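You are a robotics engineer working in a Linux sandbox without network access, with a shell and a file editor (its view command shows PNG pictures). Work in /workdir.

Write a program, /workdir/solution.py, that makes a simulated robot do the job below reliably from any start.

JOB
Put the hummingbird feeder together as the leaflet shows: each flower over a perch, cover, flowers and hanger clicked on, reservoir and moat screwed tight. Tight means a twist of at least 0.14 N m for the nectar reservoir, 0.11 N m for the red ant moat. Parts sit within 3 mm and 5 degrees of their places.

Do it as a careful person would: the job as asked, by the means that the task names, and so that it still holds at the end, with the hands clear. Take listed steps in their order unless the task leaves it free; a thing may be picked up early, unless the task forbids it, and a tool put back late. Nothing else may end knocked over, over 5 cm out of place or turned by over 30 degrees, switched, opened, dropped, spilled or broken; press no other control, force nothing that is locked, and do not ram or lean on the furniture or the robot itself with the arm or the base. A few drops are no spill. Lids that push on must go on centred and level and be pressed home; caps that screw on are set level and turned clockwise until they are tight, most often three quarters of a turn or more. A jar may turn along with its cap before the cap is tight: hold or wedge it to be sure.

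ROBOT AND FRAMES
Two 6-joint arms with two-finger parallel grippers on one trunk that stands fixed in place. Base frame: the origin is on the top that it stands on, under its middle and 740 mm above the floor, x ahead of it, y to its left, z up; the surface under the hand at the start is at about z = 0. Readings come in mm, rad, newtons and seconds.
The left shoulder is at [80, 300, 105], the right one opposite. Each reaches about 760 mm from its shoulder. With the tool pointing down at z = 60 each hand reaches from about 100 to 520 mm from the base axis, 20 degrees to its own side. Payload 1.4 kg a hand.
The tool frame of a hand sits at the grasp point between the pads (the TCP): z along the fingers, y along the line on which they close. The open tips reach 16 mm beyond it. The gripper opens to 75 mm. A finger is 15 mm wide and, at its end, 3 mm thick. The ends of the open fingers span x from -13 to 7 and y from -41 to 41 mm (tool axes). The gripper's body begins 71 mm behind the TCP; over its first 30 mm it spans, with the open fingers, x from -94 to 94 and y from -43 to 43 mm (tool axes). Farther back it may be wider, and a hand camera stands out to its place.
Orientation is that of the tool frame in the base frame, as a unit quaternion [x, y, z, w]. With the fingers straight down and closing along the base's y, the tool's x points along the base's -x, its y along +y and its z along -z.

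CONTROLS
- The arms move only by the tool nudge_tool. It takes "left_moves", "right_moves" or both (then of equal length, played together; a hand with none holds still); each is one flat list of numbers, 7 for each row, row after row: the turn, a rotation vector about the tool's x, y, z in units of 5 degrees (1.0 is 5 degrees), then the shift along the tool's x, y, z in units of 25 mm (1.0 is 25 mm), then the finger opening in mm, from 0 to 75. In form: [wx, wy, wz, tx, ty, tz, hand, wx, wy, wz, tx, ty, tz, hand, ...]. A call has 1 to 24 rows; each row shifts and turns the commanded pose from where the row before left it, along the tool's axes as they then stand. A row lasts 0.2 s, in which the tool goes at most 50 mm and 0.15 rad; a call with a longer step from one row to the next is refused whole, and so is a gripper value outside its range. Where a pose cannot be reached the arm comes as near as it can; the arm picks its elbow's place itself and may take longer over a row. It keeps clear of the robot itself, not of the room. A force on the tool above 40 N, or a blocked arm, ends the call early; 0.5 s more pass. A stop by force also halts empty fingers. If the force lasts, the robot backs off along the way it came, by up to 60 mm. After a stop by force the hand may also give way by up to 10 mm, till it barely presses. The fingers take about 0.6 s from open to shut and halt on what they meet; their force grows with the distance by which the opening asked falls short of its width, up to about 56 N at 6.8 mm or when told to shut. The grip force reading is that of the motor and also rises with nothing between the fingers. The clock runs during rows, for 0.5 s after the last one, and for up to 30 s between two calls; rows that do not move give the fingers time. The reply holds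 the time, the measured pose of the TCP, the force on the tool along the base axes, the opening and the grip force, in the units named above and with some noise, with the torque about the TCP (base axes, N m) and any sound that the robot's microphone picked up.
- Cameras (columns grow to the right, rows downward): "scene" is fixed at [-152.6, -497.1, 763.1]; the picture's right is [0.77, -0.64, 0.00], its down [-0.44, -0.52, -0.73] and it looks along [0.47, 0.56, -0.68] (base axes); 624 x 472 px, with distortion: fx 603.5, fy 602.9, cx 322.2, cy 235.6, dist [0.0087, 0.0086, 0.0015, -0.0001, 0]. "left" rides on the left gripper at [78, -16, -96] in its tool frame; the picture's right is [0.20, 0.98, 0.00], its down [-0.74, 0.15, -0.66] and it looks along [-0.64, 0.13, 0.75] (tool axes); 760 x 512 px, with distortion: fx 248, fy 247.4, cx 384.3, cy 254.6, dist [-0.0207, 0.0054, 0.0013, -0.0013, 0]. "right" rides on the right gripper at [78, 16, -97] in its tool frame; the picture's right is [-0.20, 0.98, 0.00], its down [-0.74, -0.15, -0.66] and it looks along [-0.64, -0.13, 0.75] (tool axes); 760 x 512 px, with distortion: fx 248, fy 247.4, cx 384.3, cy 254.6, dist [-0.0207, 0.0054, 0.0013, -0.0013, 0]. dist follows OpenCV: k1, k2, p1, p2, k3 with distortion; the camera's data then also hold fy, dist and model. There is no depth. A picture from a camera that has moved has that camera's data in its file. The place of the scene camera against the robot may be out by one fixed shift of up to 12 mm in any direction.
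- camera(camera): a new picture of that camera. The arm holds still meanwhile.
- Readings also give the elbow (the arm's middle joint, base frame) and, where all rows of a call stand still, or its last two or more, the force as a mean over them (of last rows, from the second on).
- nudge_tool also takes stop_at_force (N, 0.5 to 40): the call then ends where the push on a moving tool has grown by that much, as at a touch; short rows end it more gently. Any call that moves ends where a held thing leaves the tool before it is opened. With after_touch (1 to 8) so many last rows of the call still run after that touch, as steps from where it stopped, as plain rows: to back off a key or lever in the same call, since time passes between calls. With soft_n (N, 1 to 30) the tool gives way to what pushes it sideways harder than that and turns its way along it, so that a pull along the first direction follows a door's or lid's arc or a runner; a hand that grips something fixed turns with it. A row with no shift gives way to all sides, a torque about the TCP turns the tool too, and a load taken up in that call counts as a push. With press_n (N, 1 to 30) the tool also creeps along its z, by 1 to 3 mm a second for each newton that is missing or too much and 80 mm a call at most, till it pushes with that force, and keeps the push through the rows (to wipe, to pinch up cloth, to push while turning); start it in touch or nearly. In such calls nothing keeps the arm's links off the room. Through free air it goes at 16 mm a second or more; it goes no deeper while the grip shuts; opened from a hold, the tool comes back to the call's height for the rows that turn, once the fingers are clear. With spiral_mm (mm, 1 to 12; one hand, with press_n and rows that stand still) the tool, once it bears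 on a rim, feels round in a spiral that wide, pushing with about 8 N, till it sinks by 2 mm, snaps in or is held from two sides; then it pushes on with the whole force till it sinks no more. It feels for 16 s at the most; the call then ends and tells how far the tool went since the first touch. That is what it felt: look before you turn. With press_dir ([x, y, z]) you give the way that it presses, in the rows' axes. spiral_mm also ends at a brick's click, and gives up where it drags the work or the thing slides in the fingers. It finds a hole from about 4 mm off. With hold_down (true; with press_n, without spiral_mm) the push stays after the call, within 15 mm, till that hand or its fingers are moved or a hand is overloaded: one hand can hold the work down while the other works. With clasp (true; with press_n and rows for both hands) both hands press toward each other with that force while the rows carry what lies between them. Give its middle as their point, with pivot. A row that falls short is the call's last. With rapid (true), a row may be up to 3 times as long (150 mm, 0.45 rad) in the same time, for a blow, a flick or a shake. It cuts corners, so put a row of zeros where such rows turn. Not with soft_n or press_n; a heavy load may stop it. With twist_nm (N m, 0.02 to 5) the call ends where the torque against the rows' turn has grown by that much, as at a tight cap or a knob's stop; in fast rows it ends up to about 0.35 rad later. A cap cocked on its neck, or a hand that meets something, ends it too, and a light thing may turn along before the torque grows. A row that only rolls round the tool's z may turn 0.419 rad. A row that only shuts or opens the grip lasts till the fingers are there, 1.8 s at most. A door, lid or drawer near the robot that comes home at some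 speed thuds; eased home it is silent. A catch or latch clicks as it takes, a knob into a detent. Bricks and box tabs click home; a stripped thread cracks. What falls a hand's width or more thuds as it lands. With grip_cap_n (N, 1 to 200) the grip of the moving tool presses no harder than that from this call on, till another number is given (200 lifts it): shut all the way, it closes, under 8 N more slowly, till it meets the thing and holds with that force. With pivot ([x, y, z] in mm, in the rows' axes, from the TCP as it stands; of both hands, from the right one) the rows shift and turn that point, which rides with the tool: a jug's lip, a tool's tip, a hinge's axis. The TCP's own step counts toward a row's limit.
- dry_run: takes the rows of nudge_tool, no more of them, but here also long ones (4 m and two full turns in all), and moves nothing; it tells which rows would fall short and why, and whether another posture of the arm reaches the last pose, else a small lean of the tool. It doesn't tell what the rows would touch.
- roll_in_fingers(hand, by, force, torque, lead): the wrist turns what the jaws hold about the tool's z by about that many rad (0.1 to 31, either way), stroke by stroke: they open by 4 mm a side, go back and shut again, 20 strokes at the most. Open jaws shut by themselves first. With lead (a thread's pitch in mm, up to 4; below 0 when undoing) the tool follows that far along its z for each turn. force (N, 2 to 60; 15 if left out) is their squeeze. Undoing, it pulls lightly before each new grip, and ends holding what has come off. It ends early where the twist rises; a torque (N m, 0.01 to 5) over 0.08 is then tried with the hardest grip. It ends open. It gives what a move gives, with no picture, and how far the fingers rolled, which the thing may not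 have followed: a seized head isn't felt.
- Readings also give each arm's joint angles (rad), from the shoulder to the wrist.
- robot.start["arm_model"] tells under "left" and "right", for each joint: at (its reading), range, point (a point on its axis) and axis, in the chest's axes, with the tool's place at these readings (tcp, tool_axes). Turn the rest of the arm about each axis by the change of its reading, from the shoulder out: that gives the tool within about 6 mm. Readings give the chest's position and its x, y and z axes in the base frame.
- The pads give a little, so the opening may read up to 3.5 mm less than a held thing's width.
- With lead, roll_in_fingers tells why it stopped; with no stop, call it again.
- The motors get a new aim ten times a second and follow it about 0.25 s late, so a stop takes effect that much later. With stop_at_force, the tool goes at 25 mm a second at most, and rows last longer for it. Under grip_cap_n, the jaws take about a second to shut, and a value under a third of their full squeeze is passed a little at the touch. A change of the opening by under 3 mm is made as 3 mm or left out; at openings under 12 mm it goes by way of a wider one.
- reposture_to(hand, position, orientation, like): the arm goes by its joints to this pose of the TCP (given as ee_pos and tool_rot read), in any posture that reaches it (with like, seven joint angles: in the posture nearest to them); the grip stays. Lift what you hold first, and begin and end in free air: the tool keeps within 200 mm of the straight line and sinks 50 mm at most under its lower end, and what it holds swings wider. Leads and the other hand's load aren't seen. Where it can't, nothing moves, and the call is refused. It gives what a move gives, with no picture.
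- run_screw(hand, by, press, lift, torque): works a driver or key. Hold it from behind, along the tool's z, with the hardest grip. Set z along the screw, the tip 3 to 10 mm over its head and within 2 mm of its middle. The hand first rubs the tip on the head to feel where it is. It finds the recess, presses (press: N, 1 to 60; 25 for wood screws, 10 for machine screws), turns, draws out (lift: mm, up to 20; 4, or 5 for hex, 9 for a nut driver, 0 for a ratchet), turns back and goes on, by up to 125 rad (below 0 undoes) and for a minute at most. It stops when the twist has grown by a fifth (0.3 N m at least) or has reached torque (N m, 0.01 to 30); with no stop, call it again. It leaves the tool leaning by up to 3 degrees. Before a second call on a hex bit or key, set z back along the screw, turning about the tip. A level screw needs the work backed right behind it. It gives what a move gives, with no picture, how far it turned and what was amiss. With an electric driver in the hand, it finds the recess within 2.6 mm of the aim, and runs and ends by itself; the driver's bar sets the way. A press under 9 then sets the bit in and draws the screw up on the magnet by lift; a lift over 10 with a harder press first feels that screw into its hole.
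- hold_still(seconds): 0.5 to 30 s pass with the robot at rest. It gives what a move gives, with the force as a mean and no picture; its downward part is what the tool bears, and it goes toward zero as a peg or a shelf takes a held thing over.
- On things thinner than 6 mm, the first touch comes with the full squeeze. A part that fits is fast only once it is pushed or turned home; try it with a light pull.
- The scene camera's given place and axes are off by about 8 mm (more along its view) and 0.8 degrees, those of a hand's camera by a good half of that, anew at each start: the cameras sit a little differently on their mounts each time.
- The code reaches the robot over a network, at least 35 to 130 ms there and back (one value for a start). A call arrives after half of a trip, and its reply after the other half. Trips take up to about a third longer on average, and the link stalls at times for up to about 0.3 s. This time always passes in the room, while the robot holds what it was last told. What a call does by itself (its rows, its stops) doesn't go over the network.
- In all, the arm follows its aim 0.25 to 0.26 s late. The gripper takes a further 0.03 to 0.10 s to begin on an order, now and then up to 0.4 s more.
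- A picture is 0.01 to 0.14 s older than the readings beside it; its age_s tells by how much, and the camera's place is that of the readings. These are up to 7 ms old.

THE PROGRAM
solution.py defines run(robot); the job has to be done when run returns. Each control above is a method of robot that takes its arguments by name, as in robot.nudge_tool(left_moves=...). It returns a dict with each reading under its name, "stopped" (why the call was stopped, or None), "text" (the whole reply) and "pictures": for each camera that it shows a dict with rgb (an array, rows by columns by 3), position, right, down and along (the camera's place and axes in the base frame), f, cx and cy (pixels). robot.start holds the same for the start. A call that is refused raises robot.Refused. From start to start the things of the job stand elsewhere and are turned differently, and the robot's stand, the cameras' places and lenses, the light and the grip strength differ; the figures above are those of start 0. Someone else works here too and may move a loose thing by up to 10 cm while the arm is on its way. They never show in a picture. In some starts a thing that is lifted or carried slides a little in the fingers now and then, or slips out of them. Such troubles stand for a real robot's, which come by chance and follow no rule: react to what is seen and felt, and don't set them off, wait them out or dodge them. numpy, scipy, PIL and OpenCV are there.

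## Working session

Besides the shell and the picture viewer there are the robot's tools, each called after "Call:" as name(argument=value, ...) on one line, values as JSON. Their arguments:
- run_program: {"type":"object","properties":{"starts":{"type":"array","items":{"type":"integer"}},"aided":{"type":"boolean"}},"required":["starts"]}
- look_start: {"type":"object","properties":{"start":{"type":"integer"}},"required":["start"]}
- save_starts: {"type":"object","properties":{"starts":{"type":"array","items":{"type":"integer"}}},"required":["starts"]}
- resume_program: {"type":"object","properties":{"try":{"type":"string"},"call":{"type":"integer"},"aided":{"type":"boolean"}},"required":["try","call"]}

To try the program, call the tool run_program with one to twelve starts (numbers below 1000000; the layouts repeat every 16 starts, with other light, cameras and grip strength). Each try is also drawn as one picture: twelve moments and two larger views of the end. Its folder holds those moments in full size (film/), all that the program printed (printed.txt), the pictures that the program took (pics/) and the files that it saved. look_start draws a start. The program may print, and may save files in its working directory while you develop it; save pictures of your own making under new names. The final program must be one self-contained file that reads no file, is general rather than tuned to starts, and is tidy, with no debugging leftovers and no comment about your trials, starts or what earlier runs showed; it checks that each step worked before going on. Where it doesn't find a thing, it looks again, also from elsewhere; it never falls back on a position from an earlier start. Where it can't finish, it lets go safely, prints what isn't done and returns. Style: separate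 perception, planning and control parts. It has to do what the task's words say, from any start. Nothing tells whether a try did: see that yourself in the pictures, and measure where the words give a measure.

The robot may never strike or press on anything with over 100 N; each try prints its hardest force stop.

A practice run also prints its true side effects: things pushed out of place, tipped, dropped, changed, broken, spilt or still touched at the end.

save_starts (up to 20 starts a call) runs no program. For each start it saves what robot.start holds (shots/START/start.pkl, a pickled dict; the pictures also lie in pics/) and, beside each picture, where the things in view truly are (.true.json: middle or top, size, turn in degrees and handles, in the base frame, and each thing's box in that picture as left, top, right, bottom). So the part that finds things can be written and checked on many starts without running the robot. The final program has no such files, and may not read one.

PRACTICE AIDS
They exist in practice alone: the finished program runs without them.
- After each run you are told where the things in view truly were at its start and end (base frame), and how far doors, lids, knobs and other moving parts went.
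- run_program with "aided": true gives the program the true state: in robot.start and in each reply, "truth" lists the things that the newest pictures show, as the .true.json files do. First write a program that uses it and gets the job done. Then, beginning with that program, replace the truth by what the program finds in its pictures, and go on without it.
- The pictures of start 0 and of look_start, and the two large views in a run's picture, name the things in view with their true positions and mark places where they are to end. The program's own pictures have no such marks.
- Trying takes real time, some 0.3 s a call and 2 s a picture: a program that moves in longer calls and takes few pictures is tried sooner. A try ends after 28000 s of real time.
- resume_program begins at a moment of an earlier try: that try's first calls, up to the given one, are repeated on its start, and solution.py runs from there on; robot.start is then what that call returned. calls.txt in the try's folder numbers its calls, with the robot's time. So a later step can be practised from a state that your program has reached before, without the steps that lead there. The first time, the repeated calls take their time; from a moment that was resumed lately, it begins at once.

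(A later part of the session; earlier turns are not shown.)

```bash
cd /workdir; cat src/00_head.py src/10_geometry.py src/20_shapes.py src/30_kinematics.py
```

```text
"""Assemble the hummingbird feeder with two arms.

Parts of the program, in this order:
  models      geometry, the shapes of the parts, the kinematics of the arms
  perception  colour search, edge fitting, and a filter that keeps parts and arms calibrated
  planning    collision checks, grasps and regrasps, paths, viewpoints, the work spot
  control     joint-space motion, gripping, lowering, pressing, turning
  task        the steps of the leaflet, each with its check and its recovery

Lengths are in mm, forces in N, torques in N m, angles in rad unless a name says degrees.
"""
from dataclasses import dataclass, field
from functools import cached_property, lru_cache

import cv2
import numpy as np
from scipy.sparse.csgraph import dijkstra
from scipy.spatial import ConvexHull, cKDTree
from scipy.spatial.distance import cdist
from scipy.spatial.transform import Rotation
# ======================================================================================
# Models: geometry
# ======================================================================================

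DEG = np.pi / 180
X, Y, Z = 0, 1, 2
UP = np.array([0.0, 0.0, 1.0])


def norm(v):
    return np.linalg.norm(v, axis=-1)


def wrap(angle, period=2 * np.pi):
    return (angle + period / 2) % period - period / 2


def shift(offset):
    """Translation(s) as 4x4 pose(s)."""
    offset = np.asarray(offset, float)
    pose = np.tile(np.eye(4), offset.shape[:-1] + (1, 1))
    pose[..., :offset.shape[-1], 3] = offset
    return pose


def spin(angle, axis=Z):
    """Rotation(s) about a coordinate axis as 4x4 pose(s)."""
    pose = np.tile(np.eye(4), np.shape(angle) + (1, 1))
    i, j = (axis + 1) % 3, (axis + 2) % 3
    pose[..., i, i] = pose[..., j, j] = np.cos(angle)
    pose[..., j, i] = np.sin(angle)
    pose[..., i, j] = -pose[..., j, i]
    return pose


def raised(pose, height):
    return shift(np.multiply.outer(height, UP)) @ pose


def turned(pose, angle, centre):
    """The pose turned about the vertical through a point."""
    return shift(centre) @ spin(angle) @ shift(-centre) @ pose


def inverse(pose):
    result = np.zeros_like(pose)
    result[..., :3, :3] = np.swapaxes(pose[..., :3, :3], -1, -2)
    result[..., :3, 3] = -(result[..., :3, :3] @ pose[..., :3, 3:])[..., 0]
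    result[..., 3, 3] = 1
    return result


def apply(pose, points):
    """Points (n, 3) or one point carried by one pose or by a stack of poses."""
    points = np.asarray(points, float)
    moved = points @ np.swapaxes(pose[..., :3, :3], -1, -2)
    return moved + (pose[..., None, :3, 3] if points.ndim > 1 else pose[..., :3, 3])


def from_twist(twist):
    """Pose of a twist: rotation vector, then translation."""
    pose = shift(twist[3:])
    pose[:3, :3] = cv2.Rodrigues(np.array(twist[:3], float))[0]
    return pose


def to_twist(pose):
    return np.r_[Rotation.from_matrix(pose[:3, :3]).as_rotvec(), pose[:3, 3]]


def adjoint(pose):
    """Matrix that carries a twist from the pose's own frame into the outer one."""
    rotation, result = pose[:3, :3], np.zeros((6, 6))
    result[:3, :3] = result[3:, 3:] = rotation
    result[3:, :3] = np.cross(pose[:3, 3], rotation.T).T
    return result


def between(start, end, share):
    return start @ from_twist(to_twist(inverse(start) @ end) * share)


def alike(a, b, distance, angle):
    """Whether two poses differ by less than a distance and an angle."""
    twist = to_twist(inverse(a) @ b)
    return norm(twist[3:]) < distance and norm(twist[:3]) < angle


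def heading(rotation):
    """Angle of the turn about the vertical that comes nearest to a rotation."""
    return np.arctan2(rotation[..., 1, 0] - rotation[..., 0, 1], rotation[..., 0, 0] + rotation[..., 1, 1])


def angle_between(a, b):
    return np.arccos(np.clip((a * b).sum(-1) / (norm(a) * norm(b)), -1, 1))


def tool_down(yaw, pitch):
    """Tool orientation: fingers down, swung forward by pitch, facing along yaw."""
    return spin(yaw) @ spin(np.pi - np.asarray(pitch), Y)


def lattice(*axes):
    """All combinations of the values on the axes, one per row."""
    return np.stack(np.meshgrid(*axes, indexing="ij"), -1).reshape(-1, len(axes)).astype(float)


def circle(count, radius=1.0):
    angles = np.arange(count) * 2 * np.pi / count
    return np.c_[np.cos(angles), np.sin(angles)] * np.reshape(radius, (-1, 1))


def loft(rings):
    """Closed surface (vertices, triangles) over rings that run counter-clockwise."""
    rings = np.asarray(rings, float)
    count, size = rings.shape[:2]
    vertices = np.vstack([rings.reshape(-1, 3), rings[0].mean(0), rings[-1].mean(0)])
    i = np.arange(size)
    j, last = (i + 1) % size, (count - 1) * size
    faces = [np.c_[np.full(size, count * size), j, i], np.c_[np.full(size, count * size + 1), last + i, last + j]]
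    for low in range(0, last, size):
        faces += [np.c_[i, j, size + j] + low, np.c_[i, size + j, size + i] + low]
    return vertices, np.vstack(faces)


def level(outline, z):
    return np.c_[outline, np.full(len(outline), z)]


def lathe(profile, sides):
    """Body of revolution about z from (radius, z) pairs."""
    return loft([level(circle(sides, radius * (1 + (np.pi / sides) ** 2 / 3)), z) for radius, z in profile])


def box(xs, ys, zs):
    outline = [(xs[0], ys[0]), (xs[1], ys[0]), (xs[1], ys[1]), (xs[0], ys[1])]
    return loft([level(outline, z) for z in zs])


def wire(path, radius, sides=12):
    """Round wire along a path of (x, z) points."""
    path = np.insert(np.array(path, float), Y, 0, axis=1)
    tangents, across = np.gradient(path, axis=0), np.array([0, 1.0, 0])
    normals = np.cross(across, tangents / norm(tangents)[:, None])
    return loft([point + circle(sides, radius) @ [normal, across] for point, normal in zip(path, normals)])


def placed(pose, piece):
    vertices, faces = piece
    return apply(pose, vertices), faces if np.linalg.det(pose) > 0 else faces[:, ::-1]


class Shape:
    """Triangle mesh made of closed pieces, for drawing outlines and measuring distances."""

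    def __init__(self, pieces, grain=1.5):
        starts = np.cumsum([0] + [len(vertices) for vertices, _ in pieces])
        self.vertices = np.vstack([vertices for vertices, _ in pieces])
        self.faces = np.vstack([faces + start for (_, faces), start in zip(pieces, starts)])
        a, b, c = self.vertices[self.faces].transpose(1, 0, 2)
        self.normals = np.cross(b - a, c - a)
        self.normals /= norm(self.normals)[:, None] + 1e-12
        self.offsets = (self.normals * a).sum(1)
        halves = np.vstack([self.faces[:, pair] for pair in ([0, 1], [1, 2], [2, 0])])
        order = np.lexsort((halves[:, 0] > halves[:, 1], halves.max(1), halves.min(1)))
        sides = (order % len(self.faces)).reshape(-1, 2)
        bend = (self.normals[sides[:, 0]] * self.normals[sides[:, 1]]).sum(1)
        bent = bend < 0.99999
        self.edges, self.edge_faces, self.creases = halves[order][::2][bent], sides[bent], bend[bent] < 0.72
        self.low, self.high = self.vertices.min(0), self.vertices.max(0)
        self.middle = (self.low + self.high) / 2
        self.radius = norm(self.vertices - self.middle).max()
        self.grain = grain

    def facing(self, eye):
        return self.normals @ eye > self.offsets

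    @lru_cache(maxsize=None)
    def samples(self, spacing):
        """Points all over the surface, about one for each cube of that size."""
        corners = self.vertices[self.faces]
        counts = np.ceil(norm(corners - np.roll(corners, 1, 1)).max(1) * 1.5 / spacing).astype(int)
        points = [self.vertices]
        for count in np.unique(counts):
            grid = lattice(np.arange(count + 1), np.arange(count + 1))
            weights = np.c_[grid, count - grid.sum(1)][grid.sum(1) <= count] / count
            points.append((weights @ corners[counts == count]).reshape(-1, 3))
        points = np.vstack(points)
        cells = np.floor((points - self.low) / spacing) @ [1, 1 << 12, 1 << 24]
        return points[np.unique(cells, return_index=True)[1]]

    @cached_property
    def tree(self):
        return cKDTree(self.samples(self.grain), compact_nodes=False, balanced_tree=False)

    def gaps(self, points, radii, limit):
        """Distances of spheres (in the shape's frame) from the surface, up to a limit."""
        radii = np.broadcast_to(radii, points.shape[:-1])
        result = np.full(radii.shape, float(limit))
        near = norm(points - np.clip(points, self.low, self.high)) < radii + limit
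        for chosen in (near & (radii <= 8), near & (radii > 8)):
            if chosen.any():
                found = self.tree.query(points[chosen], eps=0.05, distance_upper_bound=radii[chosen].max() + limit)[0]
                result[chosen] = np.minimum(found - radii[chosen], limit)
        return result
# ======================================================================================
# Models: the parts and the other things on the table
# ======================================================================================

QUARTER = np.pi / 2
PEG_RADIUS, SPIGOT_RADIUS = 84.0, 48.5


@dataclass(frozen=True, eq=False)
class Kind:
    """A kind of thing. Its z axis points up in the finished feeder, from its foot."""
    name: str
    count: int
    shape: Shape
    colours: tuple  # from the foot up, changing at the heights in `bands`
    period: float   # the turn about z that leaves it looking the same; 0 if it is round
    tilts: tuple    # turns about x at which it rests on a table, the usual one first
    bands: tuple = ()

    def colour_at(self, points):
        return np.array(self.colours)[np.searchsorted(self.bands, points[:, Z])]

    @cached_property
    def rests(self):
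        """Its poses on the table, with its middle over the origin."""
        poses = [spin(tilt * DEG, X) @ shift(-self.shape.middle) for tilt in self.tilts]
        return [raised(pose, -apply(pose, self.shape.vertices)[:, Z].min()) for pose in poses]

    def period_at(self, rest):
        """The turn about the vertical that leaves it looking the same in that resting pose."""
        return self.period if abs(rest[Z, Z]) > 0.999 else 2 * np.pi


def fourfold(*pieces):
    return [placed(spin(k * QUARTER), piece) for k in range(4) for piece in pieces]


def basin_shape():
    return Shape([lathe([(67, 0), (67.1, 26), (64, 26), (63.6, 4.6)], 64), lathe([(5, 4.6), (5, 19.6)], 16)]
                 + fourfold(box((65, 92.2), (-8.5, 8.5), (0, 4.4)),
                            box((PEG_RADIUS - 3.4, PEG_RADIUS + 3.4), (-3.4, 3.4), (4.4, 20.8))))


def cover_shape():
    spigot = lathe([(3.7, 11.2), (3.7, 20.8), (3, 22), (1.7, 22), (1.7, 22.1)], 12)
    return Shape([lathe([(70.5, 0), (70.5, 11.2), (18.8, 11.2), (18.8, 29), (14.2, 29), (14.2, 1)], 64)]
                 + fourfold(placed(shift([SPIGOT_RADIUS]), spigot)))


def perch_shape():
    wall = circle(24)
    hole = 3.7 * wall / abs(wall).max(1)[:, None]
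    bar = lathe([(1.4, -21.4), (2.45, -20.3), (2.8, -18.8), (2.8, 18.8), (2.45, 20.3), (1.4, 21.4)], 12)
    return Shape([loft([level(7.8 * wall, 0), level(7.8 * wall, 19), level(hole, 19), level(hole, 1)]),
                  placed(raised(spin(QUARTER, Y), 3.8), lathe([(2.8, 6), (2.8, 31.7)], 12)),
                  placed(shift([31.7, 0, 3.4]) @ spin(QUARTER, X), bar)], grain=1)


def hanger_shape():
    arc = np.linspace(-0.72, 3.57, 18)
    hook = np.vstack([[0, 19], [0, 25.5], [0.8, 28.3], np.c_[13.9 * np.cos(arc), 46 + 13.9 * np.sin(arc)]])
    return Shape([lathe([(14, 0), (14, 2.8), (8.4, 2.8), (8.4, 18), (6.6, 20.5)], 24), wire(hook, 2.2)], grain=1)


def leaflet_shape():
    return Shape([placed(spin(LEAFLET_LEAN, Y), box((0, 3), (-210, 210), (1.5, LEAFLET_LENGTH))),
                  box((4, 193), (-210, 210), (0, 2))], grain=6)


LEAFLET_LEAN, LEAFLET_LENGTH = 30 * DEG, 306
RED, PINK, YELLOW, GREEN, WHITE, BLACK, TAN, CREAM = range(8)

BASIN = Kind("basin", 1, basin_shape(), (RED,), QUARTER, (0,))
BAFFLE = Kind("baffle", 1, Shape([lathe([(37.5, 0), (37.5, 2.6), (10.3, 2.6), (10.3, 18), (5.2, 18), (5.2, 1)],
                                        40)]), (WHITE,), 0, (0,))
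COVER = Kind("cover", 1, cover_shape(), (RED,), QUARTER, (0,))
PERCH = Kind("perch", 4, perch_shape(), (GREEN,), 2 * np.pi, (0,))
FLOWER = Kind("flower", 4, Shape([lathe([(8.6, 0), (8.6, 14.8), (13.35, 14.8), (13.35, 22), (3.7, 22), (3.7, 22.1)],
                                        24)], grain=1), (YELLOW,), 0, (0,))
RESERVOIR = Kind("reservoir", 1, Shape([lathe([
    (13.85, 0), (13.85, 16.5), (17.3, 17), (17.5, 21.5), (29, 46.2), (29, 120.7), (24.5, 127.7), (18.7, 132.3),
    (18.7, 134.8), (3.7, 135), (3.7, 148.3)], 32)]), (RED, PINK, RED), 0, (90,), bands=(18, 132))
MOAT = Kind("moat", 1, Shape([lathe([(24.4, 0), (24.4, 26.1), (21.4, 26.1), (21.4, 4.4), (9, 4.4), (9, 28.2),
                                     (3.85, 28.2), (3.85, 39.5)], 32)]), (RED,), 0, (0,))
HANGER = Kind("hanger", 1, hanger_shape(), (BLACK,), 2 * np.pi, (101, -101))
BLOCK = Kind("drying block", 1, Shape([box((-40, 40), (-40, 40), (0, 6.9)),
                                       lathe([(30, 6.9), (30, 26), (14.8, 26), (14.8, 6.9)], 32)]),
             (TAN,), QUARTER, (0,))
LEAFLET = Kind("leaflet", 1, leaflet_shape(), (CREAM,), 2 * np.pi, (0,))

PARTS = (BASIN, BAFFLE, COVER, PERCH, FLOWER, RESERVOIR, MOAT, HANGER)
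SMALL_THINGS = PARTS + (BLOCK,)
# ======================================================================================
# Models: the arms
# ======================================================================================

SIDES = {"left": 1, "right": -1}
JOINT_AXES = (Z, Y, Y, Y, X, Z)
JOINT_PLACES = np.array([[0, 0, 105], [20, 0, 0], [0, 0, 264], [-60, 0, 245], [0, 0, 74], [0, 0, 0]], float)
TOOL_PLACE = np.array([44, 0, 166.3])
JOINT_LOW = np.array([-2.58, -1.535, 0.035, -1.535, -1.535, -2.059])
JOINT_HIGH = np.array([2.58, 2.059, 3.054, 1.535, 1.535, 2.059])
LINK_WEIGHTS = 9.81 * np.array([0, 1.47, 0.98, 0.47, 0.4, 0.6])
LINK_CENTRES = np.array([[0, 0, 0], [0, 0, 132], [-30, 0, 122], [0, 0, 37], [0, 0, 15], [0, 0, 70]], float)


def nominal_base(side):
    return shift([60, 300 * SIDES[side], 0])


def link_frames(q):
    """Frames of the six links and of the tool, relative to the arm's base: (..., 7, 4, 4)."""
    frames, frame = [], np.eye(4)
    for joint, axis in enumerate(JOINT_AXES):
        frame = frame @ shift(JOINT_PLACES[joint]) @ spin(q[..., joint], axis)
        frames.append(frame)
    return np.stack(frames + [frame @ shift(TOOL_PLACE)], -3)


def forward(q):
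    return link_frames(q)[..., 6, :, :]


def backward(tool):
    """Joint angles for tool pose(s) relative to the arm's base; NaN where out of reach."""
    x, y, z = np.moveaxis(apply(tool, -TOOL_PLACE) - JOINT_PLACES[0], -1, 0)
    pan = np.arctan2(y, x)
    hand = spin(-pan) @ tool
    tilt = (np.arctan2(hand[..., 0, 2], hand[..., 2, 2]) + 1) % (2 * np.pi) - 1
    out = np.hypot(x, y) - JOINT_PLACES[1, X] - JOINT_PLACES[4, Z] * np.sin(tilt)
    z = z - JOINT_PLACES[4, Z] * np.cos(tilt)
    upper, fore = norm(JOINT_PLACES[2:4])
    cosine = (out ** 2 + z ** 2 - upper ** 2 - fore ** 2) / (2 * upper * fore)
    bend = np.arccos(np.where(abs(cosine) < 0.985, cosine, np.nan))
    shoulder = np.arctan2(out, z) - np.arctan2(fore * np.sin(bend), upper + fore * cosine)
    elbow = bend + np.arctan2(-JOINT_PLACES[3, X], JOINT_PLACES[3, Z])
    return np.stack([pan, shoulder, elbow, tilt - shoulder - elbow, -np.arcsin(np.clip(hand[..., 1, 2], -1, 1)),
                     np.arctan2(hand[..., 1, 0], hand[..., 1, 1])], -1)


def joint_twists(frames):
    """Twist of each joint (6 x 6, one column a joint) in the frame that the frames are given in."""
    axes = frames[np.arange(6), :3, JOINT_AXES]
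    return np.c_[axes, np.cross(frames[:6, :3, 3], axes)].T


def joint_torques(frames, point, force):
    """Torques that a force at a point puts on the joints."""
    return joint_twists(frames).T @ np.r_[np.cross(point, force), force] / 1000


def gravity_torques(q):
    frames = link_frames(q)
    centres = np.einsum("lij,lj->li", frames[:6, :3, :3], LINK_CENTRES) + frames[:6, :3, 3]
    wrenches = np.c_[np.cross(UP, centres), np.tile(-UP, (6, 1))] * LINK_WEIGHTS[:, None]
    return np.triu(joint_twists(frames).T @ wrenches.T).sum(1) / 1000


def read_joints(side, reply):
    """Motor angles from a reply, sharpened with the finer reading of the tool's position."""
    angles, sign = reply[side + "_joint angles"], -SIDES[side]
    q = np.array([sign * angles[0], angles[1], angles[3], angles[4], sign * (angles[5] - np.pi / 2), sign * angles[6]])
    frames = nominal_base(side) @ link_frames(q)
    tip, twists = frames[6, :3, 3], joint_twists(frames)
    lever = twists[3:] + np.cross(twists[:3].T, tip).T
    return q + lever.T @ np.linalg.solve(lever @ lever.T + 1e5 * np.eye(3), reply[side + "_ee_pos"] - tip)


CAMERA_PLACE = np.array([78.2, -16.4, -96.4])
# Cross-sections of a finger from its root to its tip: z and x of its front and of its back,
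# then how far its inner front, outer front and outer back edges lie outside the pad.
FINGER_TIP = [(-12.1, 7, -13.7, -26.9, 0, 7.2, 6.7), (7.2, 7, 6.5, -12.8, 0, 3.8, 3.2), (15, 7, 16, -3.3, 0, 2.3, 2.3)]
FINGER_ROOTS = {
    -1: [(-62.3, -40, -63.2, -94, 4, 23.7, 24), (-61.9, 7, -58.2, -75, 4.8, 24.4, 24),
         (-54.2, 7, -54.3, -45, 2.6, 24.5, 22)],
    1: [(-73, 7, -70, -75, 4, 25, 24), (-65, 7, -58, -75, 4, 22.8, 24), (-48.3, 7, -53.3, -55.8, 2.6, 22.6, 22)]}


def mirror(sign):
    """The right hand is the left one mirrored along the tool's y."""
    return np.diag([1.0, sign, 1, 1])


@lru_cache(maxsize=64)
def hand_shapes(side, width):
    """The fingers and the gripper's body in the tool frame."""
    pad = width / 2
    fingers = [placed(mirror(sign * SIDES[side]), loft([
        [(xb, pad, zb), (xf, pad + inner, zf), (xf, pad + outer, zf), (xb, pad + back, zb)]
        for zf, xf, zb, xb, inner, outer, back in root + FINGER_TIP])) for sign, root in FINGER_ROOTS.items()]
    body = [box((-94, -5), (-46, 46), (-100, -71)), box((-25, 9), (pad - 34, pad + 27), (-85, -65))]
    return Shape(fingers), Shape([placed(mirror(SIDES[side]), piece) for piece in body])


def beads(start, end, count, radius):
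    """A row of spheres, each as x, y, z and radius."""
    return np.c_[np.linspace(start, end, count), np.full(count, radius)]


LINK_SPHERES = {
    0: np.vstack([beads((0, 0, -70), (0, 0, -35), 2, 42), beads((20, -12, 0), (20, 12, 0), 2, 42)]),
    1: np.vstack([beads((0, 0, 45), (0, 0, 220), 6, 36), beads((0, -14, 264), (0, 14, 264), 2, 44)]),
    2: np.vstack([beads((-30, 0, 20), (-60, 0, 55), 2, 46), beads((-60, 0, 95), (-60, 0, 215), 5, 35),
                  beads((-60, -12, 245), (-60, 12, 245), 2, 38)]),
    3: np.vstack([beads((-10, 0, 38), (0, 0, 74), 2, 38), beads((-58, 0, 74), (-30, 0, 74), 2, 39)]),
    5: beads((0, 0, 25), (0, 0, 55), 2, 35)}
POLE_SPHERES = np.vstack([beads((0, 0, 18), (0, 0, 18), 1, 50), beads((0, 0, 60), (0, 0, 60), 1, 36),
                          beads((-13, 0, 95), (-165, 0, 547), 14, 26), beads((-160, 0, 590), (-115, 0, 650), 2, 60)])
BASE_SPHERES = len(LINK_SPHERES[0])
UPPER_SPHERES = BASE_SPHERES + len(LINK_SPHERES[1])
FINGER_SPHERES = 66
PLATE = Shape([box((-36, 36), (-100, 100), (0, 4))])


@lru_cache(maxsize=256)
def hand_spheres(side, width):
    """Spheres that cover the hand in the tool frame: the fingers first, from their tips back."""
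    finger = np.vstack([beads((-1, 1.3, 13.5), (4.5, 1.3, 13.5), 3, 2.4), beads((-8, 1.8, 7), (4.2, 1.8, 7), 4, 2.8),
                        beads((-14, 2.4, 0), (3.6, 2.4, 0), 5, 3.4), beads((-19, 3.2, -7.5), (3, 3.2, -7.5), 5, 4.2),
                        beads((-24, 4.6, -16), (2, 4.6, -16), 4, 5.8), beads((-30, 7.2, -27), (0, 7.2, -27), 4, 8),
                        beads((-38, 10.5, -40), (-2, 10.5, -40), 3, 11), beads((-82, 13, -59), (-4, 13, -57), 5, 14)])
    finger[:, Y] += width / 2
    body = np.vstack([np.c_[lattice(np.linspace(-76, -12, 3), np.linspace(-28, 28, 3), [-86]), np.full(9, 21)],
                      beads((12, -8, -104), (58, -14, -104), 4, 9), beads((81, -16, -101), (81, -16, -101), 1, 19)])
    fingers = np.stack([finger, finger * [1, -1, 1, 1]], 1).reshape(-1, 4)
    return np.vstack([fingers, body * [1, SIDES[side], 1, 1]])


def link_spheres(frames):
    """Centres (..., n, 3) and radii of the spheres that cover the links."""
    return (np.concatenate([apply(frames[..., link, :, :], spheres[:, :3]) for link, spheres in LINK_SPHERES.items()], -2),
            np.concatenate([spheres[:, 3] for spheres in LINK_SPHERES.values()]))
```

```bash
cd /workdir; cat src/40_edges.py src/45_search.py
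```

```text
# ======================================================================================
# Perception: pictures and outlines
# ======================================================================================

FAR = 1e6


@lru_cache(maxsize=None)
def undistortion(fx, fy, cx, cy, distortion, size):
    matrix = np.array([[fx, 0, cx], [0, fy, cy], [0, 0, 1]])
    return cv2.initUndistortRectifyMap(matrix, np.array(distortion), None, matrix, size, cv2.CV_32FC1)


class Picture:
    """A camera picture, freed of lens distortion."""

    def __init__(self, camera, data):
        self.camera = camera
        self.focal = np.array([data["f"], data.get("fy", data["f"])], float)
        self.centre = np.array([data["cx"], data["cy"]], float)
        self.size = np.array(data["rgb"].shape[1::-1])
        maps = undistortion(*self.focal, *self.centre, tuple(data.get("dist", np.zeros(5))), tuple(self.size))
        self.rgb = cv2.remap(data["rgb"], *maps, cv2.INTER_CUBIC, borderMode=cv2.BORDER_REPLICATE).astype(np.float32)
        self.valid = (maps[0] > 1) & (maps[1] > 1) & (maps[0] < self.size[0] - 2) & (maps[1] < self.size[1] - 2)
        u, _, vt = np.linalg.svd(np.array([data["right"], data["down"], data["along"]], float).T)
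        self.stated_pose = shift(data["position"])
        self.stated_pose[:3, :3] = u @ vt

    @cached_property
    def lab(self):
        return cv2.cvtColor(self.rgb / 255, cv2.COLOR_RGB2Lab)

    def pixels(self, points):
        """Where points of the camera frame show in the picture."""
        return points[..., :2] / np.maximum(points[..., 2:], 1) * self.focal + self.centre

    def rays(self, pixels):
        slopes = (pixels - self.centre) / self.focal
        return np.concatenate([slopes, np.ones_like(slopes[..., :1])], -1)

    def inside(self, pixels, border):
        return ((pixels > border) & (pixels < self.size - 1 - border)).all(-1)


def sample(image, pixels):
    """Values of an image at a 2-D array of pixels; zero outside."""
    return cv2.remap(image, pixels.astype(np.float32), None, cv2.INTER_LINEAR)


def first_hits(slopes, solids):
    """Depth and index of the first of the solids (shape, pose in the camera) that each ray meets."""
    depths, owners = np.full(len(slopes), FAR), np.full(len(slopes), -1)
    for index, (shape, pose) in enumerate(solids):
        vertices = apply(pose, shape.vertices)
        projected = vertices[:, :2] / np.maximum(vertices[:, 2:], 1e-3)
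        rays = np.flatnonzero(((slopes >= projected.min(0)) & (slopes <= projected.max(0))).all(1))
        if not len(rays):
            continue
        faces = shape.faces[shape.facing(inverse(pose)[:3, 3])]
        faces = faces[(vertices[faces, 2] > 0).any(1)]
        corners = projected[faces]
        least, most = corners.min(1).astype(np.float32), corners.max(1).astype(np.float32)
        x, y = slopes[rays].astype(np.float32).T[:, :, None]
        ray, face = np.nonzero((x >= least[:, 0]) & (x <= most[:, 0]) & (y >= least[:, 1]) & (y <= most[:, 1]))
        walls = np.cross(vertices[faces[:, [2, 0, 1]]], vertices[faces[:, [1, 2, 0]]])
        volumes = (walls[:, 0] * vertices[faces[:, 0]]).sum(1)
        weights = (walls[face, :, :2] * slopes[rays[ray], None]).sum(2) + walls[face, :, 2]
        hit = (weights >= 0).all(1) & (weights.sum(1) > 1e-9)
        found = np.full(len(slopes), FAR)
        np.minimum.at(found, rays[ray[hit]], volumes[face[hit]] / weights[hit].sum(1))
        owners[found < depths] = index
        depths = np.minimum(depths, found)
    return depths, owners


def sphere_depths(slopes, centres, radii):
    """Depth of the middle of the first of the spheres (in the camera frame) that each ray meets."""
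    rays = np.c_[slopes, np.ones(len(slopes))]
    ahead = (centres[:, 2] > 0) & (norm(centres) > radii)
    along = (rays / norm(rays)[:, None]) @ centres[ahead].T
    met = along > np.sqrt(norm(centres[ahead]) ** 2 - radii[ahead] ** 2)
    return np.where(met, along, FAR * 10).min(1, initial=FAR * 10) / norm(rays)


@dataclass
class Outline:
    """Points on the visible edges of a solid, in its own frame."""
    points: np.ndarray
    normals: np.ndarray
    behind: np.ndarray

    def __getitem__(self, chosen):
        return Outline(self.points[chosen], self.normals[chosen], self.behind[chosen])

    def __len__(self):
        return len(self.points)


def trace(picture, solids, index, most=260):
    """Outline of one of the solids, with the index of the solid that shows beyond each point."""
    shape, pose = solids[index]
    front = shape.facing(inverse(pose)[:3, 3])[shape.edge_faces]
    drawn = (front[:, 0] != front[:, 1]) | (front.all(1) & shape.creases)
    ends = apply(pose, shape.vertices)[np.where(front[:, :1], shape.edges, shape.edges[:, ::-1])[drawn]]
    ends = ends[(ends[..., 2] > 15).all(1) & picture.inside(picture.pixels(ends), -250).any(1)]
    along = np.diff(picture.pixels(ends), axis=1)[:, 0]
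    lengths = norm(along) + 1e-9
    spacing = max(1.5, lengths.sum() / (2 * most))
    stations = np.arange(spacing / 2, lengths.sum(), spacing)
    edge = np.searchsorted(np.cumsum(lengths), stations)
    rest = ((np.cumsum(lengths)[edge] - stations) / lengths[edge])[:, None]
    points = ends[edge, 0] * rest + ends[edge, 1] * (1 - rest)
    normals = along[edge, ::-1] * [-1, 1] / lengths[edge, None]
    shown = picture.inside(picture.pixels(points), 7)
    points, normals = points[shown], normals[shown]
    if not len(points):
        return Outline(points, normals, np.zeros(0, int))
    steps = np.array([0.05, -0.05, 2.5, -1.0])[:, None, None] * normals / picture.focal
    depths, owners = first_hits((points[:, :2] / points[:, 2:] + steps).reshape(-1, 2), solids)
    depths, owners = depths.reshape(4, -1) - points[:, 2], owners.reshape(4, -1)
    seen = (depths[:2].max(0) > -0.6) & (owners[3] == index) & ((owners[2] == index) | (depths[2] > -1))
    return Outline(apply(inverse(pose), points), normals, owners[2])[seen]


def edge_strengths(picture, pixels, normals, contrasts, reach):
    """Strength of the colour step at each half pixel along the normals.

    A contrast is the direction in Lab of the step that is expected outward, or zero for any step.
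    """
    offsets = np.arange(-reach - 1.5, reach + 1.51, 0.5)
    sideways = np.array([-1.0, 0, 1])[:, None] * (normals[:, None, None, ::-1] * [1, -1])
    places = pixels[:, None, None] + offsets[:, None, None] * normals[:, None, None] + sideways
    colours = sample(picture.lab, places.reshape(len(pixels), -1, 2)).reshape(len(pixels), -1, 3, 3).mean(2)
    steps = (colours[:, 4:] - colours[:, :-4] + colours[:, 3:-1] - colours[:, 1:-3]) / 3
    strengths = norm(steps * [0.6, 1, 1])
    expected = np.sqrt(np.maximum((steps * contrasts[:, None]).sum(2), 0) * strengths)
    return offsets[2:-2], np.where(contrasts.any(1)[:, None], expected, strengths)


def find_edges(picture, pixels, normals, contrasts, reach):
    """Offset along the normal and strength of the best edge near each pixel."""
    offsets, strengths = edge_strengths(picture, pixels, normals, contrasts, reach)
    middle = strengths[:, 1:-1]
    scores = middle * (middle >= strengths[:, :-2]) * (middle > strengths[:, 2:])
    best = (scores * np.exp(-0.5 * (offsets[1:-1] / reach) ** 2)).argmax(1) + 1
    before, peak, after = (strengths[np.arange(len(best)), best + k] for k in (-1, 0, 1))
    found = scores.max(1) > 0
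    fine = np.where(found, 0.25 * (before - after) / np.minimum(before - 2 * peak + after, -1e-6), 0)
    return offsets[best] + fine, peak * found


def edge_jacobian(picture, pose, outline):
    """How far each outline point moves along its normal for a twist of the solid."""
    points = apply(pose, outline.points)
    scaled = outline.normals * picture.focal
    gradients = np.c_[scaled, -(scaled * points[:, :2]).sum(1) / points[:, 2]] / points[:, 2:] @ pose[:3, :3]
    return np.c_[np.cross(outline.points, gradients), gradients]
# ======================================================================================
# Perception: finding things by colour and silhouette
# ======================================================================================

ROBOT = -2
# The leaflet's red drawings: place across and up its face, and half their width and height.
DRAWINGS = np.array([(152, 220, 32, 24), (50, 208, 33, 18), (-51, 230, 28, 24), (-152, 216, 26, 16),
                     (152, 120, 28, 16), (50, 121, 20, 12), (-50, 138, 12, 11), (102, 37, 22, 14), (-102, 48, 25, 25)])


def ramp(values, low, high):
    return np.clip((values - low) / (high - low), 0, 1)


def within_reach(points, reach=800):
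    bases = np.array([nominal_base(side)[:2, 3] for side in SIDES])
    return (norm(points[..., None, :2] - bases).min(-1) < reach) & (points[..., X] > -200)


def colour_evidence(picture, camera):
    """For each colour, how much each pixel looks like it, judged against the table's grey."""
    logs = np.log(cv2.GaussianBlur(picture.rgb, (0, 0), 0.6).clip(0) + 10)
    tints = np.dstack([logs[..., 0] - logs[..., 1], logs[..., 2] - logs[..., 1], logs.max(2)])
    coarse = tints[4::8, 4::8]
    rays = picture.rays(lattice(*map(np.arange, coarse.shape[:2]))[:, ::-1] * 8 + 4) @ camera[:3, :3].T
    on_table = within_reach(camera[:3, 3] + rays * (camera[Z, 3] / np.maximum(-rays[:, Z:], 1e-3)), 520)
    grey = (norm(coarse[..., :2]) < 0.3) & (on_table.reshape(coarse.shape[:2]) | (on_table.sum() < 100))
    grey &= coarse[..., 2] > np.percentile(coarse[grey, 2], 70) - 0.7
    typical = np.median(coarse[grey], axis=0)
    weights = (grey * np.exp(-((coarse - typical) ** 2 @ [50, 50, 6]))).astype(np.float32)
    blur = (0, 0), picture.focal[0] ** -1 * 2500
    local = (cv2.GaussianBlur((coarse - typical) * weights[..., None], *blur)
             / (cv2.GaussianBlur(weights, *blur)[..., None] + 0.02))
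    red, blue, light = np.moveaxis(tints - typical - cv2.resize(local, tuple(picture.size)), 2, 0)
    magenta = red + blue
    evidence = {RED: ramp(red, 0.45, 0.85) * ramp(blue + 0.5 * red, 0, 0.15),
                YELLOW: ramp(-blue - 2 * red, 0.1, 0.35) * ramp(red, -0.2, -0.05) * ramp(-blue, 0.25, 0.5),
                GREEN: ramp(-magenta, 0.25, 0.55) * ramp(-red, 0.15, 0.3),
                WHITE: ramp(light, 0.08, 0.26) * ramp(-abs(magenta), -0.14, -0.07) * ramp(-abs(blue), -0.35, -0.2),
                BLACK: ramp(-light, 0.5, 1.0) * ramp(-abs(magenta), -0.45, -0.25) * ramp(-red, -0.45, -0.25),
                CREAM: ramp(light, -0.7, -0.2) * ramp(-abs(magenta), -0.2, -0.1)}
    evidence[PINK] = ramp(magenta, 0.06, 0.14) * ramp(light, -1.1, -0.7) * (1 - evidence[RED])
    evidence[TAN] = ramp(red - blue, 0.25, 0.45) * ramp(-blue - 0.6 * red, 0, 0.1) * ramp(red, 0.05, 0.12) \
        * (1 - evidence[YELLOW])
    return {colour: values.astype(np.float32) for colour, values in evidence.items()}


class View:
    """A picture, the place of its camera, and what is known to stand in front of it."""
    STEP = 3

    def __init__(self, picture, camera, solids, spheres, evidence=None):
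        self.picture, self.camera, self.from_world = picture, camera, inverse(camera)
        self.eye = camera[:3, 3]
        self.solids = [(shape, self.from_world @ pose) for shape, pose in solids]
        self.spheres = apply(self.from_world, spheres[:, :3]), spheres[:, 3]
        self.evidence = evidence or colour_evidence(picture, camera)

    def pixels(self, points):
        return self.picture.pixels(apply(self.from_world, points))

    def on_plane(self, pixels, height):
        rays = self.picture.rays(pixels) @ self.camera[:3, :3].T
        return self.eye + rays * ((self.eye[Z] - height) / np.maximum(-rays[..., Z:], 1e-3))

    @cached_property
    def layers(self):
        """Coarse pictures of the depth and the index of the solid that shows in each pixel."""
        valid = self.picture.valid[::self.STEP, ::self.STEP]
        slopes = self.picture.rays(lattice(*map(np.arange, valid.shape))[:, ::-1] * self.STEP)[:, :2]
        depths, owners = first_hits(slopes, self.solids)
        covered = (sphere_depths(slopes, *self.spheres) < depths) | ~valid.ravel()
        return np.where(covered, 0, depths).reshape(valid.shape), np.where(covered, ROBOT, owners).reshape(valid.shape)

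    def presence(self, index, kind):
        """Pixels in which the solid should show, and the share of them that has its colours."""
        shown = self.layers[1] == index
        matching = sum(self.evidence[colour][::self.STEP, ::self.STEP][shown] for colour in set(kind.colours))
        return shown.sum() * self.STEP ** 2, matching.sum() / max(shown.sum(), 1)

    def free_depths(self, ignored):
        """How far the camera sees in each pixel, if the ignored solids are not there."""
        depths = np.where(np.isin(self.layers[1], ignored), FAR, self.layers[0]).astype(np.float32)
        depths = cv2.erode(depths, np.ones((3, 3)))
        return np.repeat(np.repeat(depths, self.STEP, 0), self.STEP, 1)[:self.picture.size[1], :self.picture.size[0]]

    def unhidden(self, points, free_depths):
        local = apply(self.from_world, points)
        limits = cv2.remap(free_depths, self.picture.pixels(local).astype(np.float32), None, cv2.INTER_NEAREST)
        return ((local[..., Z] > 10) & (local[..., Z] < limits)).astype(np.float32)


@dataclass
class Sighting:
    kind: Kind
    pose: np.ndarray
    score: float
    fit: object = None

    @property
    def middle(self):
        return apply(self.pose, self.kind.shape.middle)


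def silhouettes(kind, pose, eye, height, cell):
    """A template for each colour: the thing as seen from the eye, cast onto a level plane."""
    samples = kind.shape.samples(round(kind.shape.radius / 24, 1))
    points, middle = apply(pose, samples), apply(pose, kind.shape.middle)
    order = np.argsort(-norm(points - eye))
    cast = eye + (points - eye) * ((eye[Z] - height) / (eye[Z] - points[:, Z:]).clip(20))
    cells = np.round((cast - middle)[order, :2] / cell * 2).astype(int).clip(-80, 80)
    half = abs(cells).max(0) // 2 + 5
    labels = np.full(4 * half + 1, -1)
    labels[tuple((cells + 2 * half).T)] = kind.colour_at(samples)[order]
    masks = {colour: cv2.morphologyEx(np.float32(labels == colour), cv2.MORPH_CLOSE, np.ones((3, 3)))
             for colour in set(kind.colours)}
    return {colour: cv2.blur(mask, (2, 2))[::2, ::2] for colour, mask in masks.items()}


def overlap_scores(templates, evidence, visible):
    """How well the templates match the evidence at each place: 1 if fully, with a clear surround."""
    def correlate(image, kernel):
        return cv2.filter2D(image, -1, kernel, borderType=cv2.BORDER_CONSTANT).clip(0)
    whole = sum(templates.values())
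    near, wide = (cv2.dilate(np.float32(whole > 0.2), cv2.getStructuringElement(cv2.MORPH_ELLIPSE, (size, size)))
                  for size in (3, 9))
    coloured = sum(evidence.values()) * visible
    common = sum(correlate(evidence[colour] * visible, template) for colour, template in templates.items())
    expected, found = correlate(visible, whole ** 2), correlate(coloured ** 2, near)
    clutter = correlate(coloured + 0.4 * (1 - visible), wide - near) / (wide - near).sum()
    return 2 * common / (expected + found + 1e-3) * np.sqrt(ramp(expected / (whole ** 2).sum(), 0, 0.85)) - clutter


def patches(view, kind, free_depths):
    """Table places of the patches of colour that are large enough for a thing of that kind."""
    height = apply(kind.rests[0], kind.shape.middle)[Z]
    main = kind.colours[len(kind.colours) // 2]
    mask = np.uint8((view.evidence[main] > 0.4) & (free_depths > 0))
    if main in (BLACK, WHITE, PINK):
        mask = cv2.morphologyEx(mask, cv2.MORPH_OPEN, np.ones((3, 3)))
    places = view.on_plane(np.c_[columns, rows], height)
    depths = apply(view.from_world, places)[:, Z]
    usable = within_reach(places) & (depths < free_depths[rows, columns])
    labels = cv2.connectedComponents(mask)[1][rows, columns][usable]
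    areas = np.bincount(labels, (depths[usable] / view.picture.focal[0]) ** 2, 1) / kind.shape.radius ** 2
    found = [places[usable][labels == label] for label in np.flatnonzero((areas > 0.08) & (areas < 60))]
    return [patch for patch in found if len(patch) >= 12]


def match(view, kind, rest, patch, free_depths):
    """The poses in which a thing in that resting pose fits a patch of colour best."""
    height, cell = apply(rest, kind.shape.middle)[Z], kind.shape.radius / 13
    patch = view.on_plane(view.pixels(patch), height)
    centre = np.median(patch[:, :2], axis=0)
    low = np.maximum(patch[:, :2].min(0), centre - 60 * cell) - 20 * cell
    high = np.minimum(patch[:, :2].max(0), centre + 60 * cell) + 20 * cell
    xs, ys = np.arange(low[X], high[X], cell), np.arange(low[Y], high[Y], cell)
    grid = lattice(xs, ys, [height]).reshape(len(xs), len(ys), 3)
    visible, pixels = view.unhidden(grid, free_depths), view.pixels(grid)
    evidence = {colour: sample(view.evidence[colour], pixels) for colour in set(kind.colours)}
    yaws = np.arange(0, max(kind.period_at(rest), 1e-3), 10 * DEG)
    scores = np.array([overlap_scores(silhouettes(kind, shift(centre) @ spin(yaw) @ rest, view.eye, height, cell),
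                                      evidence, visible) for yaw in yaws])
    best, found = scores.max(0), []
    for i, j in np.argwhere((best > 0.45) & (best == cv2.dilate(best, np.ones((13, 13)))) & within_reach(grid)):
        first = scores[:, i, j].argmax()
        other_end = scores * (abs(wrap(yaws - yaws[first])) > 2)[:, None, None] * (norm(grid - grid[i, j]) < 5 * cell)
        for turn, row, column in ((first, i, j), np.unravel_index(other_end.argmax(), scores.shape)):
            if turn == first and (row, column) == (i, j) or other_end[turn, row, column] > best[i, j] - 0.1:
                found.append(Sighting(kind, shift([xs[row], ys[column]]) @ spin(yaws[turn]) @ rest,
                                      scores[turn, row, column]))
    return found


def find_things(view, kinds, ignored):
    """Sightings of things of these kinds on the table, best first. The ignored solids hide nothing."""
    free_depths = view.free_depths(ignored)
    sightings = [sighting for kind in kinds for patch in patches(view, kind, free_depths) for rest in kind.rests
                 for sighting in match(view, kind, rest, patch, free_depths)]
    return sorted(sightings, key=lambda sighting: -sighting.score)


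def same_place(a, b):
    """Whether two things would overlap so much that only one of them can be there."""
    radii = [min(thing.kind.shape.high[:2]) for thing in (a, b)]
    return LEAFLET not in (a.kind, b.kind) and norm((a.middle - b.middle)[:2]) < max(*radii, 0.75 * sum(radii))


def distinct(sightings):
    kept = []
    for sighting in sightings:
        if not any(same_place(sighting, other) for other in kept):
            kept.append(sighting)
    return kept


def find_leaflet(view, ignored):
    """The upright leaflet, by its pattern of red drawings on blank paper."""
    seen = np.float32(view.free_depths(ignored) > 0)
    reddish = cv2.GaussianBlur(view.evidence[RED] + view.evidence[PINK], (0, 0), 1) * seen
    blank = view.evidence[CREAM] * seen
    marks = DRAWINGS[:, None, :2] + DRAWINGS[:, None, 2:] * circle(4, 0.5)
    margins = DRAWINGS[:, None, :2] + (DRAWINGS[:, None, 2:] + 14) * circle(4)
    face = apply(LEAFLET.rests[0] @ spin(LEAFLET_LEAN, Y), np.insert(np.r_[marks, margins].reshape(-1, 2), 0, 0, axis=1))
    places = lattice(np.arange(300, 900, 16), np.arange(-600, 600, 16), np.arange(-70, 71, 7) * DEG)
    for step in (4, 1, 0):
        scores = []
        for chunk in np.array_split(places, len(places) // 20000 + 1):
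            pixels = view.picture.pixels(apply(view.from_world @ shift(chunk[:, :2]) @ spin(chunk[:, 2]), face))
            red, paper, shown = (sample(image, pixels).reshape(-1, 2, len(DRAWINGS), 4).mean(3)
                                 for image in (reddish, blank, seen))
            scores.append(((red[:, 0] - red[:, 1]) * (0.3 + 0.7 * paper[:, 1]) - 0.3 * shown[:, 0]).sum(1))
        best = places[np.argmax(np.concatenate(scores))]
        places = best + lattice(*[np.arange(-4, 5)] * 3) * [step, step, 0.4 * step * DEG]
    return Sighting(LEAFLET, shift(best[:2]) @ spin(best[2]) @ LEAFLET.rests[0], scores[0].max())


def cover_turn(view, pose):
    """The turn of the cover that puts its spigots on their dark holes, if these show clearly."""
    turns = np.arange(-45, 45) * DEG
    angles = turns[:, None, None] + np.arange(4)[:, None] * QUARTER + np.array([0, -0.15, 0.15])
    points = apply(pose @ spin(angles.reshape(len(turns), -1)), [SPIGOT_RADIUS, 0, 22])
    light = sample(view.picture.rgb[..., 0], view.pixels(points)).reshape(angles.shape)
    shown = view.unhidden(raised(shift(points), 4)[..., :3, 3], view.free_depths([])).reshape(angles.shape).all(2)
    darkness = (np.log((light[..., 1:].min(2) + 10) / (light[..., 0] + 10)).clip(-0.1, 0.5) * shown).sum(1)
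    best = darkness.argmax()
    rivals = darkness[abs(wrap(turns - turns[best], QUARTER)) > 12 * DEG]
    return turns[best] if darkness[best] > 2 * rivals.max().clip(0) + 0.25 else None


def colour_search(view, things, pivot, spread, free_depths, random):
    """The motion about a pivot that lays things (kind, pose) best on their colours.

    The motion is drawn from twists with the given spread, in ever narrower rounds.
    """
    clouds = []
    for kind, pose in things:
        samples = kind.shape.samples(round(kind.shape.radius / 6, 1))
        samples = samples[random.permutation(len(samples))[:60]]
        clouds.append((apply(inverse(pivot) @ pose, samples), kind.colour_at(samples)))
    elite = np.zeros((1, 6))
    for narrowing in (1, 0.3, 0.1, 0.03):
        twists = elite[random.integers(len(elite), size=2500)] + random.normal(size=(2500, 6)) * spread * narrowing
        motions = shift(twists[:, 3:])
        motions[:, :3, :3] = Rotation.from_rotvec(twists[:, :3]).as_matrix()
        scores = -0.01 * norm(twists / (spread + 1e-9)) ** 2
        for cloud, colours in clouds:
            points = apply(pivot @ motions, cloud)
            pixels, shown = view.pixels(points), view.unhidden(points, free_depths)
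            matching = sum(sample(view.evidence[colour], pixels) * (colours == colour) for colour in set(colours))
            scores += ((matching * shown).sum(1) + 4) / (shown.sum(1) + 8)
        order = np.argsort(-scores)
        elite = twists[order[:25]]
    return pivot @ motions[order[0]] @ inverse(pivot)
```

```bash
cd /workdir; cat src/50_filter.py
```

```text
# ======================================================================================
# Perception: the filter that holds the places of arms, cameras and things together
# ======================================================================================


def variances(*deviations):
    return np.diag(np.concatenate([np.atleast_1d(values) for values in deviations]).astype(float) ** 2)


def spread_about(pose, pivot, deviations):
    """Covariance of a pose's own twist, from deviations about and along the axes of a pivot frame."""
    carry = adjoint(inverse(pose) @ pivot)
    return carry @ variances(deviations) @ carry.T


class Belief:
    """The joint uncertainty of all unknowns: a Kalman filter on small corrections."""

    def __init__(self):
        self.unknowns, self.cov = [], np.zeros((0, 0))

    def add(self, unknown, cov):
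        unknown.belief, unknown.span = self, slice(len(self.cov), len(self.cov) + len(cov))
        self.unknowns.append(unknown)
        self.cov = np.pad(self.cov, (0, len(cov)))
        self.loosen(unknown.span, cov)

    def loosen(self, span, cov, keep=1.0):
        self.cov[span] *= keep
        self.cov[:, span] *= keep
        self.cov[span, span] += cov

    def fuse(self, measure):
        """Takes in a measurement: a function that gives its whitened rows and its misfit."""
        total = np.zeros(len(self.cov))
        for _ in range(3):
            rows, misfit = measure()
            gain = np.linalg.solve(rows @ self.cov @ rows.T + np.eye(len(rows)), rows @ self.cov).T
            step = gain @ (misfit + rows @ total) - total
            total += step
            for unknown in self.unknowns:
                unknown.correct(step[unknown.span])
        kept = np.eye(len(self.cov)) - gain @ rows
        self.cov = kept @ self.cov @ kept.T + gain @ gain.T


def surprise(cov, misfit):
    """Negative log-likelihood of a misfit, but for a constant."""
    return 0.5 * (misfit @ np.linalg.solve(cov, misfit) + np.linalg.slogdet(cov)[1])


class Placement:
    """An uncertain pose, in the world or riding on a parent."""

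    def __init__(self, belief, pose, cov, parent=None):
        self.pose, self.parent = pose, parent
        belief.add(self, cov)

    @property
    def world(self):
        return self.parent.world @ self.pose if self.parent else self.pose

    def correct(self, step):
        self.pose = self.pose @ from_twist(step)

    def jacobian(self):
        """Its own twist for each correction of the unknowns."""
        rows = np.zeros((6, len(self.belief.cov)))
        rows[:, self.span] = np.eye(6)
        return rows + adjoint(inverse(self.pose)) @ self.parent.jacobian() if self.parent else rows

    def seen_from(self, other):
        """Its pose relative to another placement, and the jacobian of that."""
        pose = inverse(other.world) @ self.world
        return pose, self.jacobian() - adjoint(inverse(pose)) @ other.jacobian()


class ArmModel:
    """Turns motor readings into the true place of an arm. Like a placement, it stands for the tool."""
    SLOP = np.array([0.06, 0.06, 0.08, 0.15, 0.15, 0.15]) * DEG

    def __init__(self, belief, side, start):
        self.side, self.motors, self.width = side, read_joints(side, start), start[side + "_grip_width"]
        self.base = Placement(belief, nominal_base(side), variances([0.8 * DEG] * 3, [7, 7, 5]))
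        self.offsets, self.slop = np.zeros(6), np.zeros(6)
        self.compliance = np.array([0.05, 0.05, 0.15, 0.6, 1.2, 1.2]) * DEG
        belief.add(self, variances(np.array([1.5, 1.5, 1.5, 2.5, 2.5, 3.5]) * DEG,
                                   np.array([0, 0.06, 0.15, 0.4, 0.6, 0]) * DEG, self.SLOP))
        self.slop_span = slice(self.span.stop - 6, self.span.stop)

    def correct(self, step):
        self.offsets, self.compliance, self.slop = (self.offsets, self.compliance, self.slop) + step.reshape(3, 6)

    def move_to(self, motors):
        """What the model leaves unexplained changes as the joints move."""
        keep = np.exp(-norm(motors - self.motors) / 0.6)
        self.belief.loosen(self.slop_span, variances(self.SLOP) * (1 - keep ** 2), keep)
        self.motors, self.slop = motors, self.slop * keep

    def errors(self, angles):
        return self.offsets + self.slop + self.compliance * gravity_torques(angles)

    def motors_for(self, angles):
        return angles - self.errors(angles - self.errors(angles))

    @property
    def angles(self):
        return self.motors + self.errors(self.motors)

    @property
    def world(self):
        return self.base.world @ forward(self.angles)

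    def jacobian(self):
        frames = link_frames(self.angles)
        to_tool = adjoint(inverse(frames[6]))
        rows, twists = to_tool @ self.base.jacobian(), to_tool @ joint_twists(frames)
        rows[:, self.span] = np.c_[twists, twists * gravity_torques(self.motors), twists]
        return rows

    def spheres(self, angles=None, fingers=False):
        """Spheres over the links and the hand, as the arm stands or at other angles."""
        frames = self.base.world @ link_frames(self.angles if angles is None else angles)
        hand = hand_spheres(self.side, round(self.width))[0 if fingers else FINGER_SPHERES:]
        return np.r_[np.c_[link_spheres(frames)], np.c_[apply(frames[6], hand[:, :3]), hand[:, 3]]]


SUPPORTED = 0.62  # share of a silhouette that has to lie on edges
# Colours in Lab, for the step to expect across an edge.
LAB = {RED: (45, 55, 35), PINK: (70, 14, 4), YELLOW: (80, -10, 70), GREEN: (45, -32, 22), WHITE: (90, 0, 1),
       BLACK: (15, 0, 0), TAN: (62, 8, 28), CREAM: (80, 1, 5), None: (62, 0, -1)}


def contrast(inside, outside):
    step = np.subtract(LAB[outside], LAB[inside]) * [0.3, 1, 1]
    return step / norm(step) if norm(step) > 3 else np.zeros(3)


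@dataclass
class Fit:
    """Poses of some solids in the camera frame, measured on their outlines."""
    poses: list
    rows: np.ndarray      # whitened weights on the stacked twists of the poses
    offsets: np.ndarray   # what is left of the whitened misfit at these poses
    support: np.ndarray   # for each solid, the share of its silhouette that lies on edges
    detail: np.ndarray    # the same for all its edges, inner ones included


def visible_outline(view, solids, index, kinds):
    """A solid's outline clear of the arms, and the colour step to expect across each point."""
    outline = trace(view.picture, solids, index)
    points = apply(solids[index][1], outline.points)
    outline = outline[sphere_depths(points[:, :2] / points[:, 2:], *view.spheres) > points[:, 2]]
    if kinds[index] is None:
        outline = outline[outline.behind < 0]
    colours = kinds[index].colour_at(outline.points) if kinds[index] else np.full(len(outline), BLACK)
    beyond = [kind.colours[len(kind.colours) // 2] if kind else BLACK for kind in kinds] + [None]
    steps = {(colour, other): contrast(colour, beyond[other]) * (other != index)
             for colour, other in set(zip(colours, outline.behind))}
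    return outline, np.array([steps[pair] for pair in zip(colours, outline.behind)]).reshape(-1, 3)


def edge_equations(picture, pose, outline, contrasts, reach):
    """Normal equations for the twist that lays an outline on the edges, and which points lie there."""
    points = apply(pose, outline.points)
    scale = picture.focal[0] / np.median(points[:, Z])
    offsets, strengths = find_edges(picture, picture.pixels(points), outline.normals, contrasts, reach)
    outer = contrasts.any(1)
    weights = ramp(strengths, 1, 7) / (1 + (offsets / max(reach / 3, 0.6)) ** 2) * np.where(outer, 1, 0.6)
    weights *= min(0.35, 40 / len(outline)) / (0.4 ** 2 + (0.15 * scale) ** 2)
    rows = np.c_[edge_jacobian(picture, pose, outline), outer, offsets]
    normal = rows.T @ (rows * weights[:, None])
    normal -= np.outer(normal[6], normal[6]) / (normal[6, 6] + 0.35 ** -2)
    return normal[:6, :6], normal[:6, 7], (abs(offsets) < 1 + 0.3 * scale) & (strengths > 2)


def fit_outlines(view, solids, kinds, indices, prior, reach):
    """Fits some of the solids to the picture's edges, under a prior covariance on their stacked twists."""
    solids, starts, size = list(solids), [solids[index][1] for index in indices], 6 * len(indices)
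    twists, support, detail = np.zeros(size), np.zeros(len(indices)), np.zeros(len(indices))
    reaches = np.r_[reach, np.round(np.geomspace(reach, 2, 5))]
    for step, reach in enumerate(reaches):
        for index, start, twist in zip(indices, starts, twists.reshape(-1, 6)):
            solids[index] = solids[index][0], start @ from_twist(twist)
        if step % 4 == 0:
            outlines = [visible_outline(view, solids, index, kinds) for index in indices]
        information, pull = np.zeros((size, size)), np.zeros(size)
        for k, (index, (outline, contrasts)) in enumerate(zip(indices, outlines)):
            if len(outline) >= 12:
                own = slice(6 * k, 6 * k + 6)
                information[own, own], pull[own], on_edge = edge_equations(
                    view.picture, solids[index][1], outline, contrasts, reach)
                outer = contrasts.any(1)
                support[k], detail[k] = (on_edge[outer].sum() + 3 * on_edge.mean()) / (outer.sum() + 3), on_edge.mean()
        twists = prior @ np.linalg.solve(np.eye(size) + information @ prior, pull + information @ twists)
    rows, offsets = np.zeros((size, size)), np.zeros(size)
    for k, index in enumerate(indices):
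        (shape, pose), own = solids[index], slice(6 * k, 6 * k + 6)
        blur = 0.1 + 0.002 * shape.radius + 0.25 * norm(apply(pose, shape.middle)) / view.picture.focal[0]
        floor = spread_about(np.eye(4), shift(shape.middle), [blur / shape.radius + 0.002] * 3 + [blur] * 3)
        limited = np.linalg.solve(np.eye(6) + information[own, own] @ floor, np.c_[information[own, own], pull[own]])
        values, vectors = np.linalg.eigh((limited[:, :6] + limited[:, :6].T) / 2)
        roots = np.sqrt(values.clip(1e-9)) * (support[k] > SUPPORTED)
        rows[own, own], offsets[own] = roots[:, None] * vectors.T, vectors.T @ limited[:, 6] * roots / values.clip(1e-9)
    return Fit([solids[index][1] for index in indices], rows, offsets, support, detail)
```

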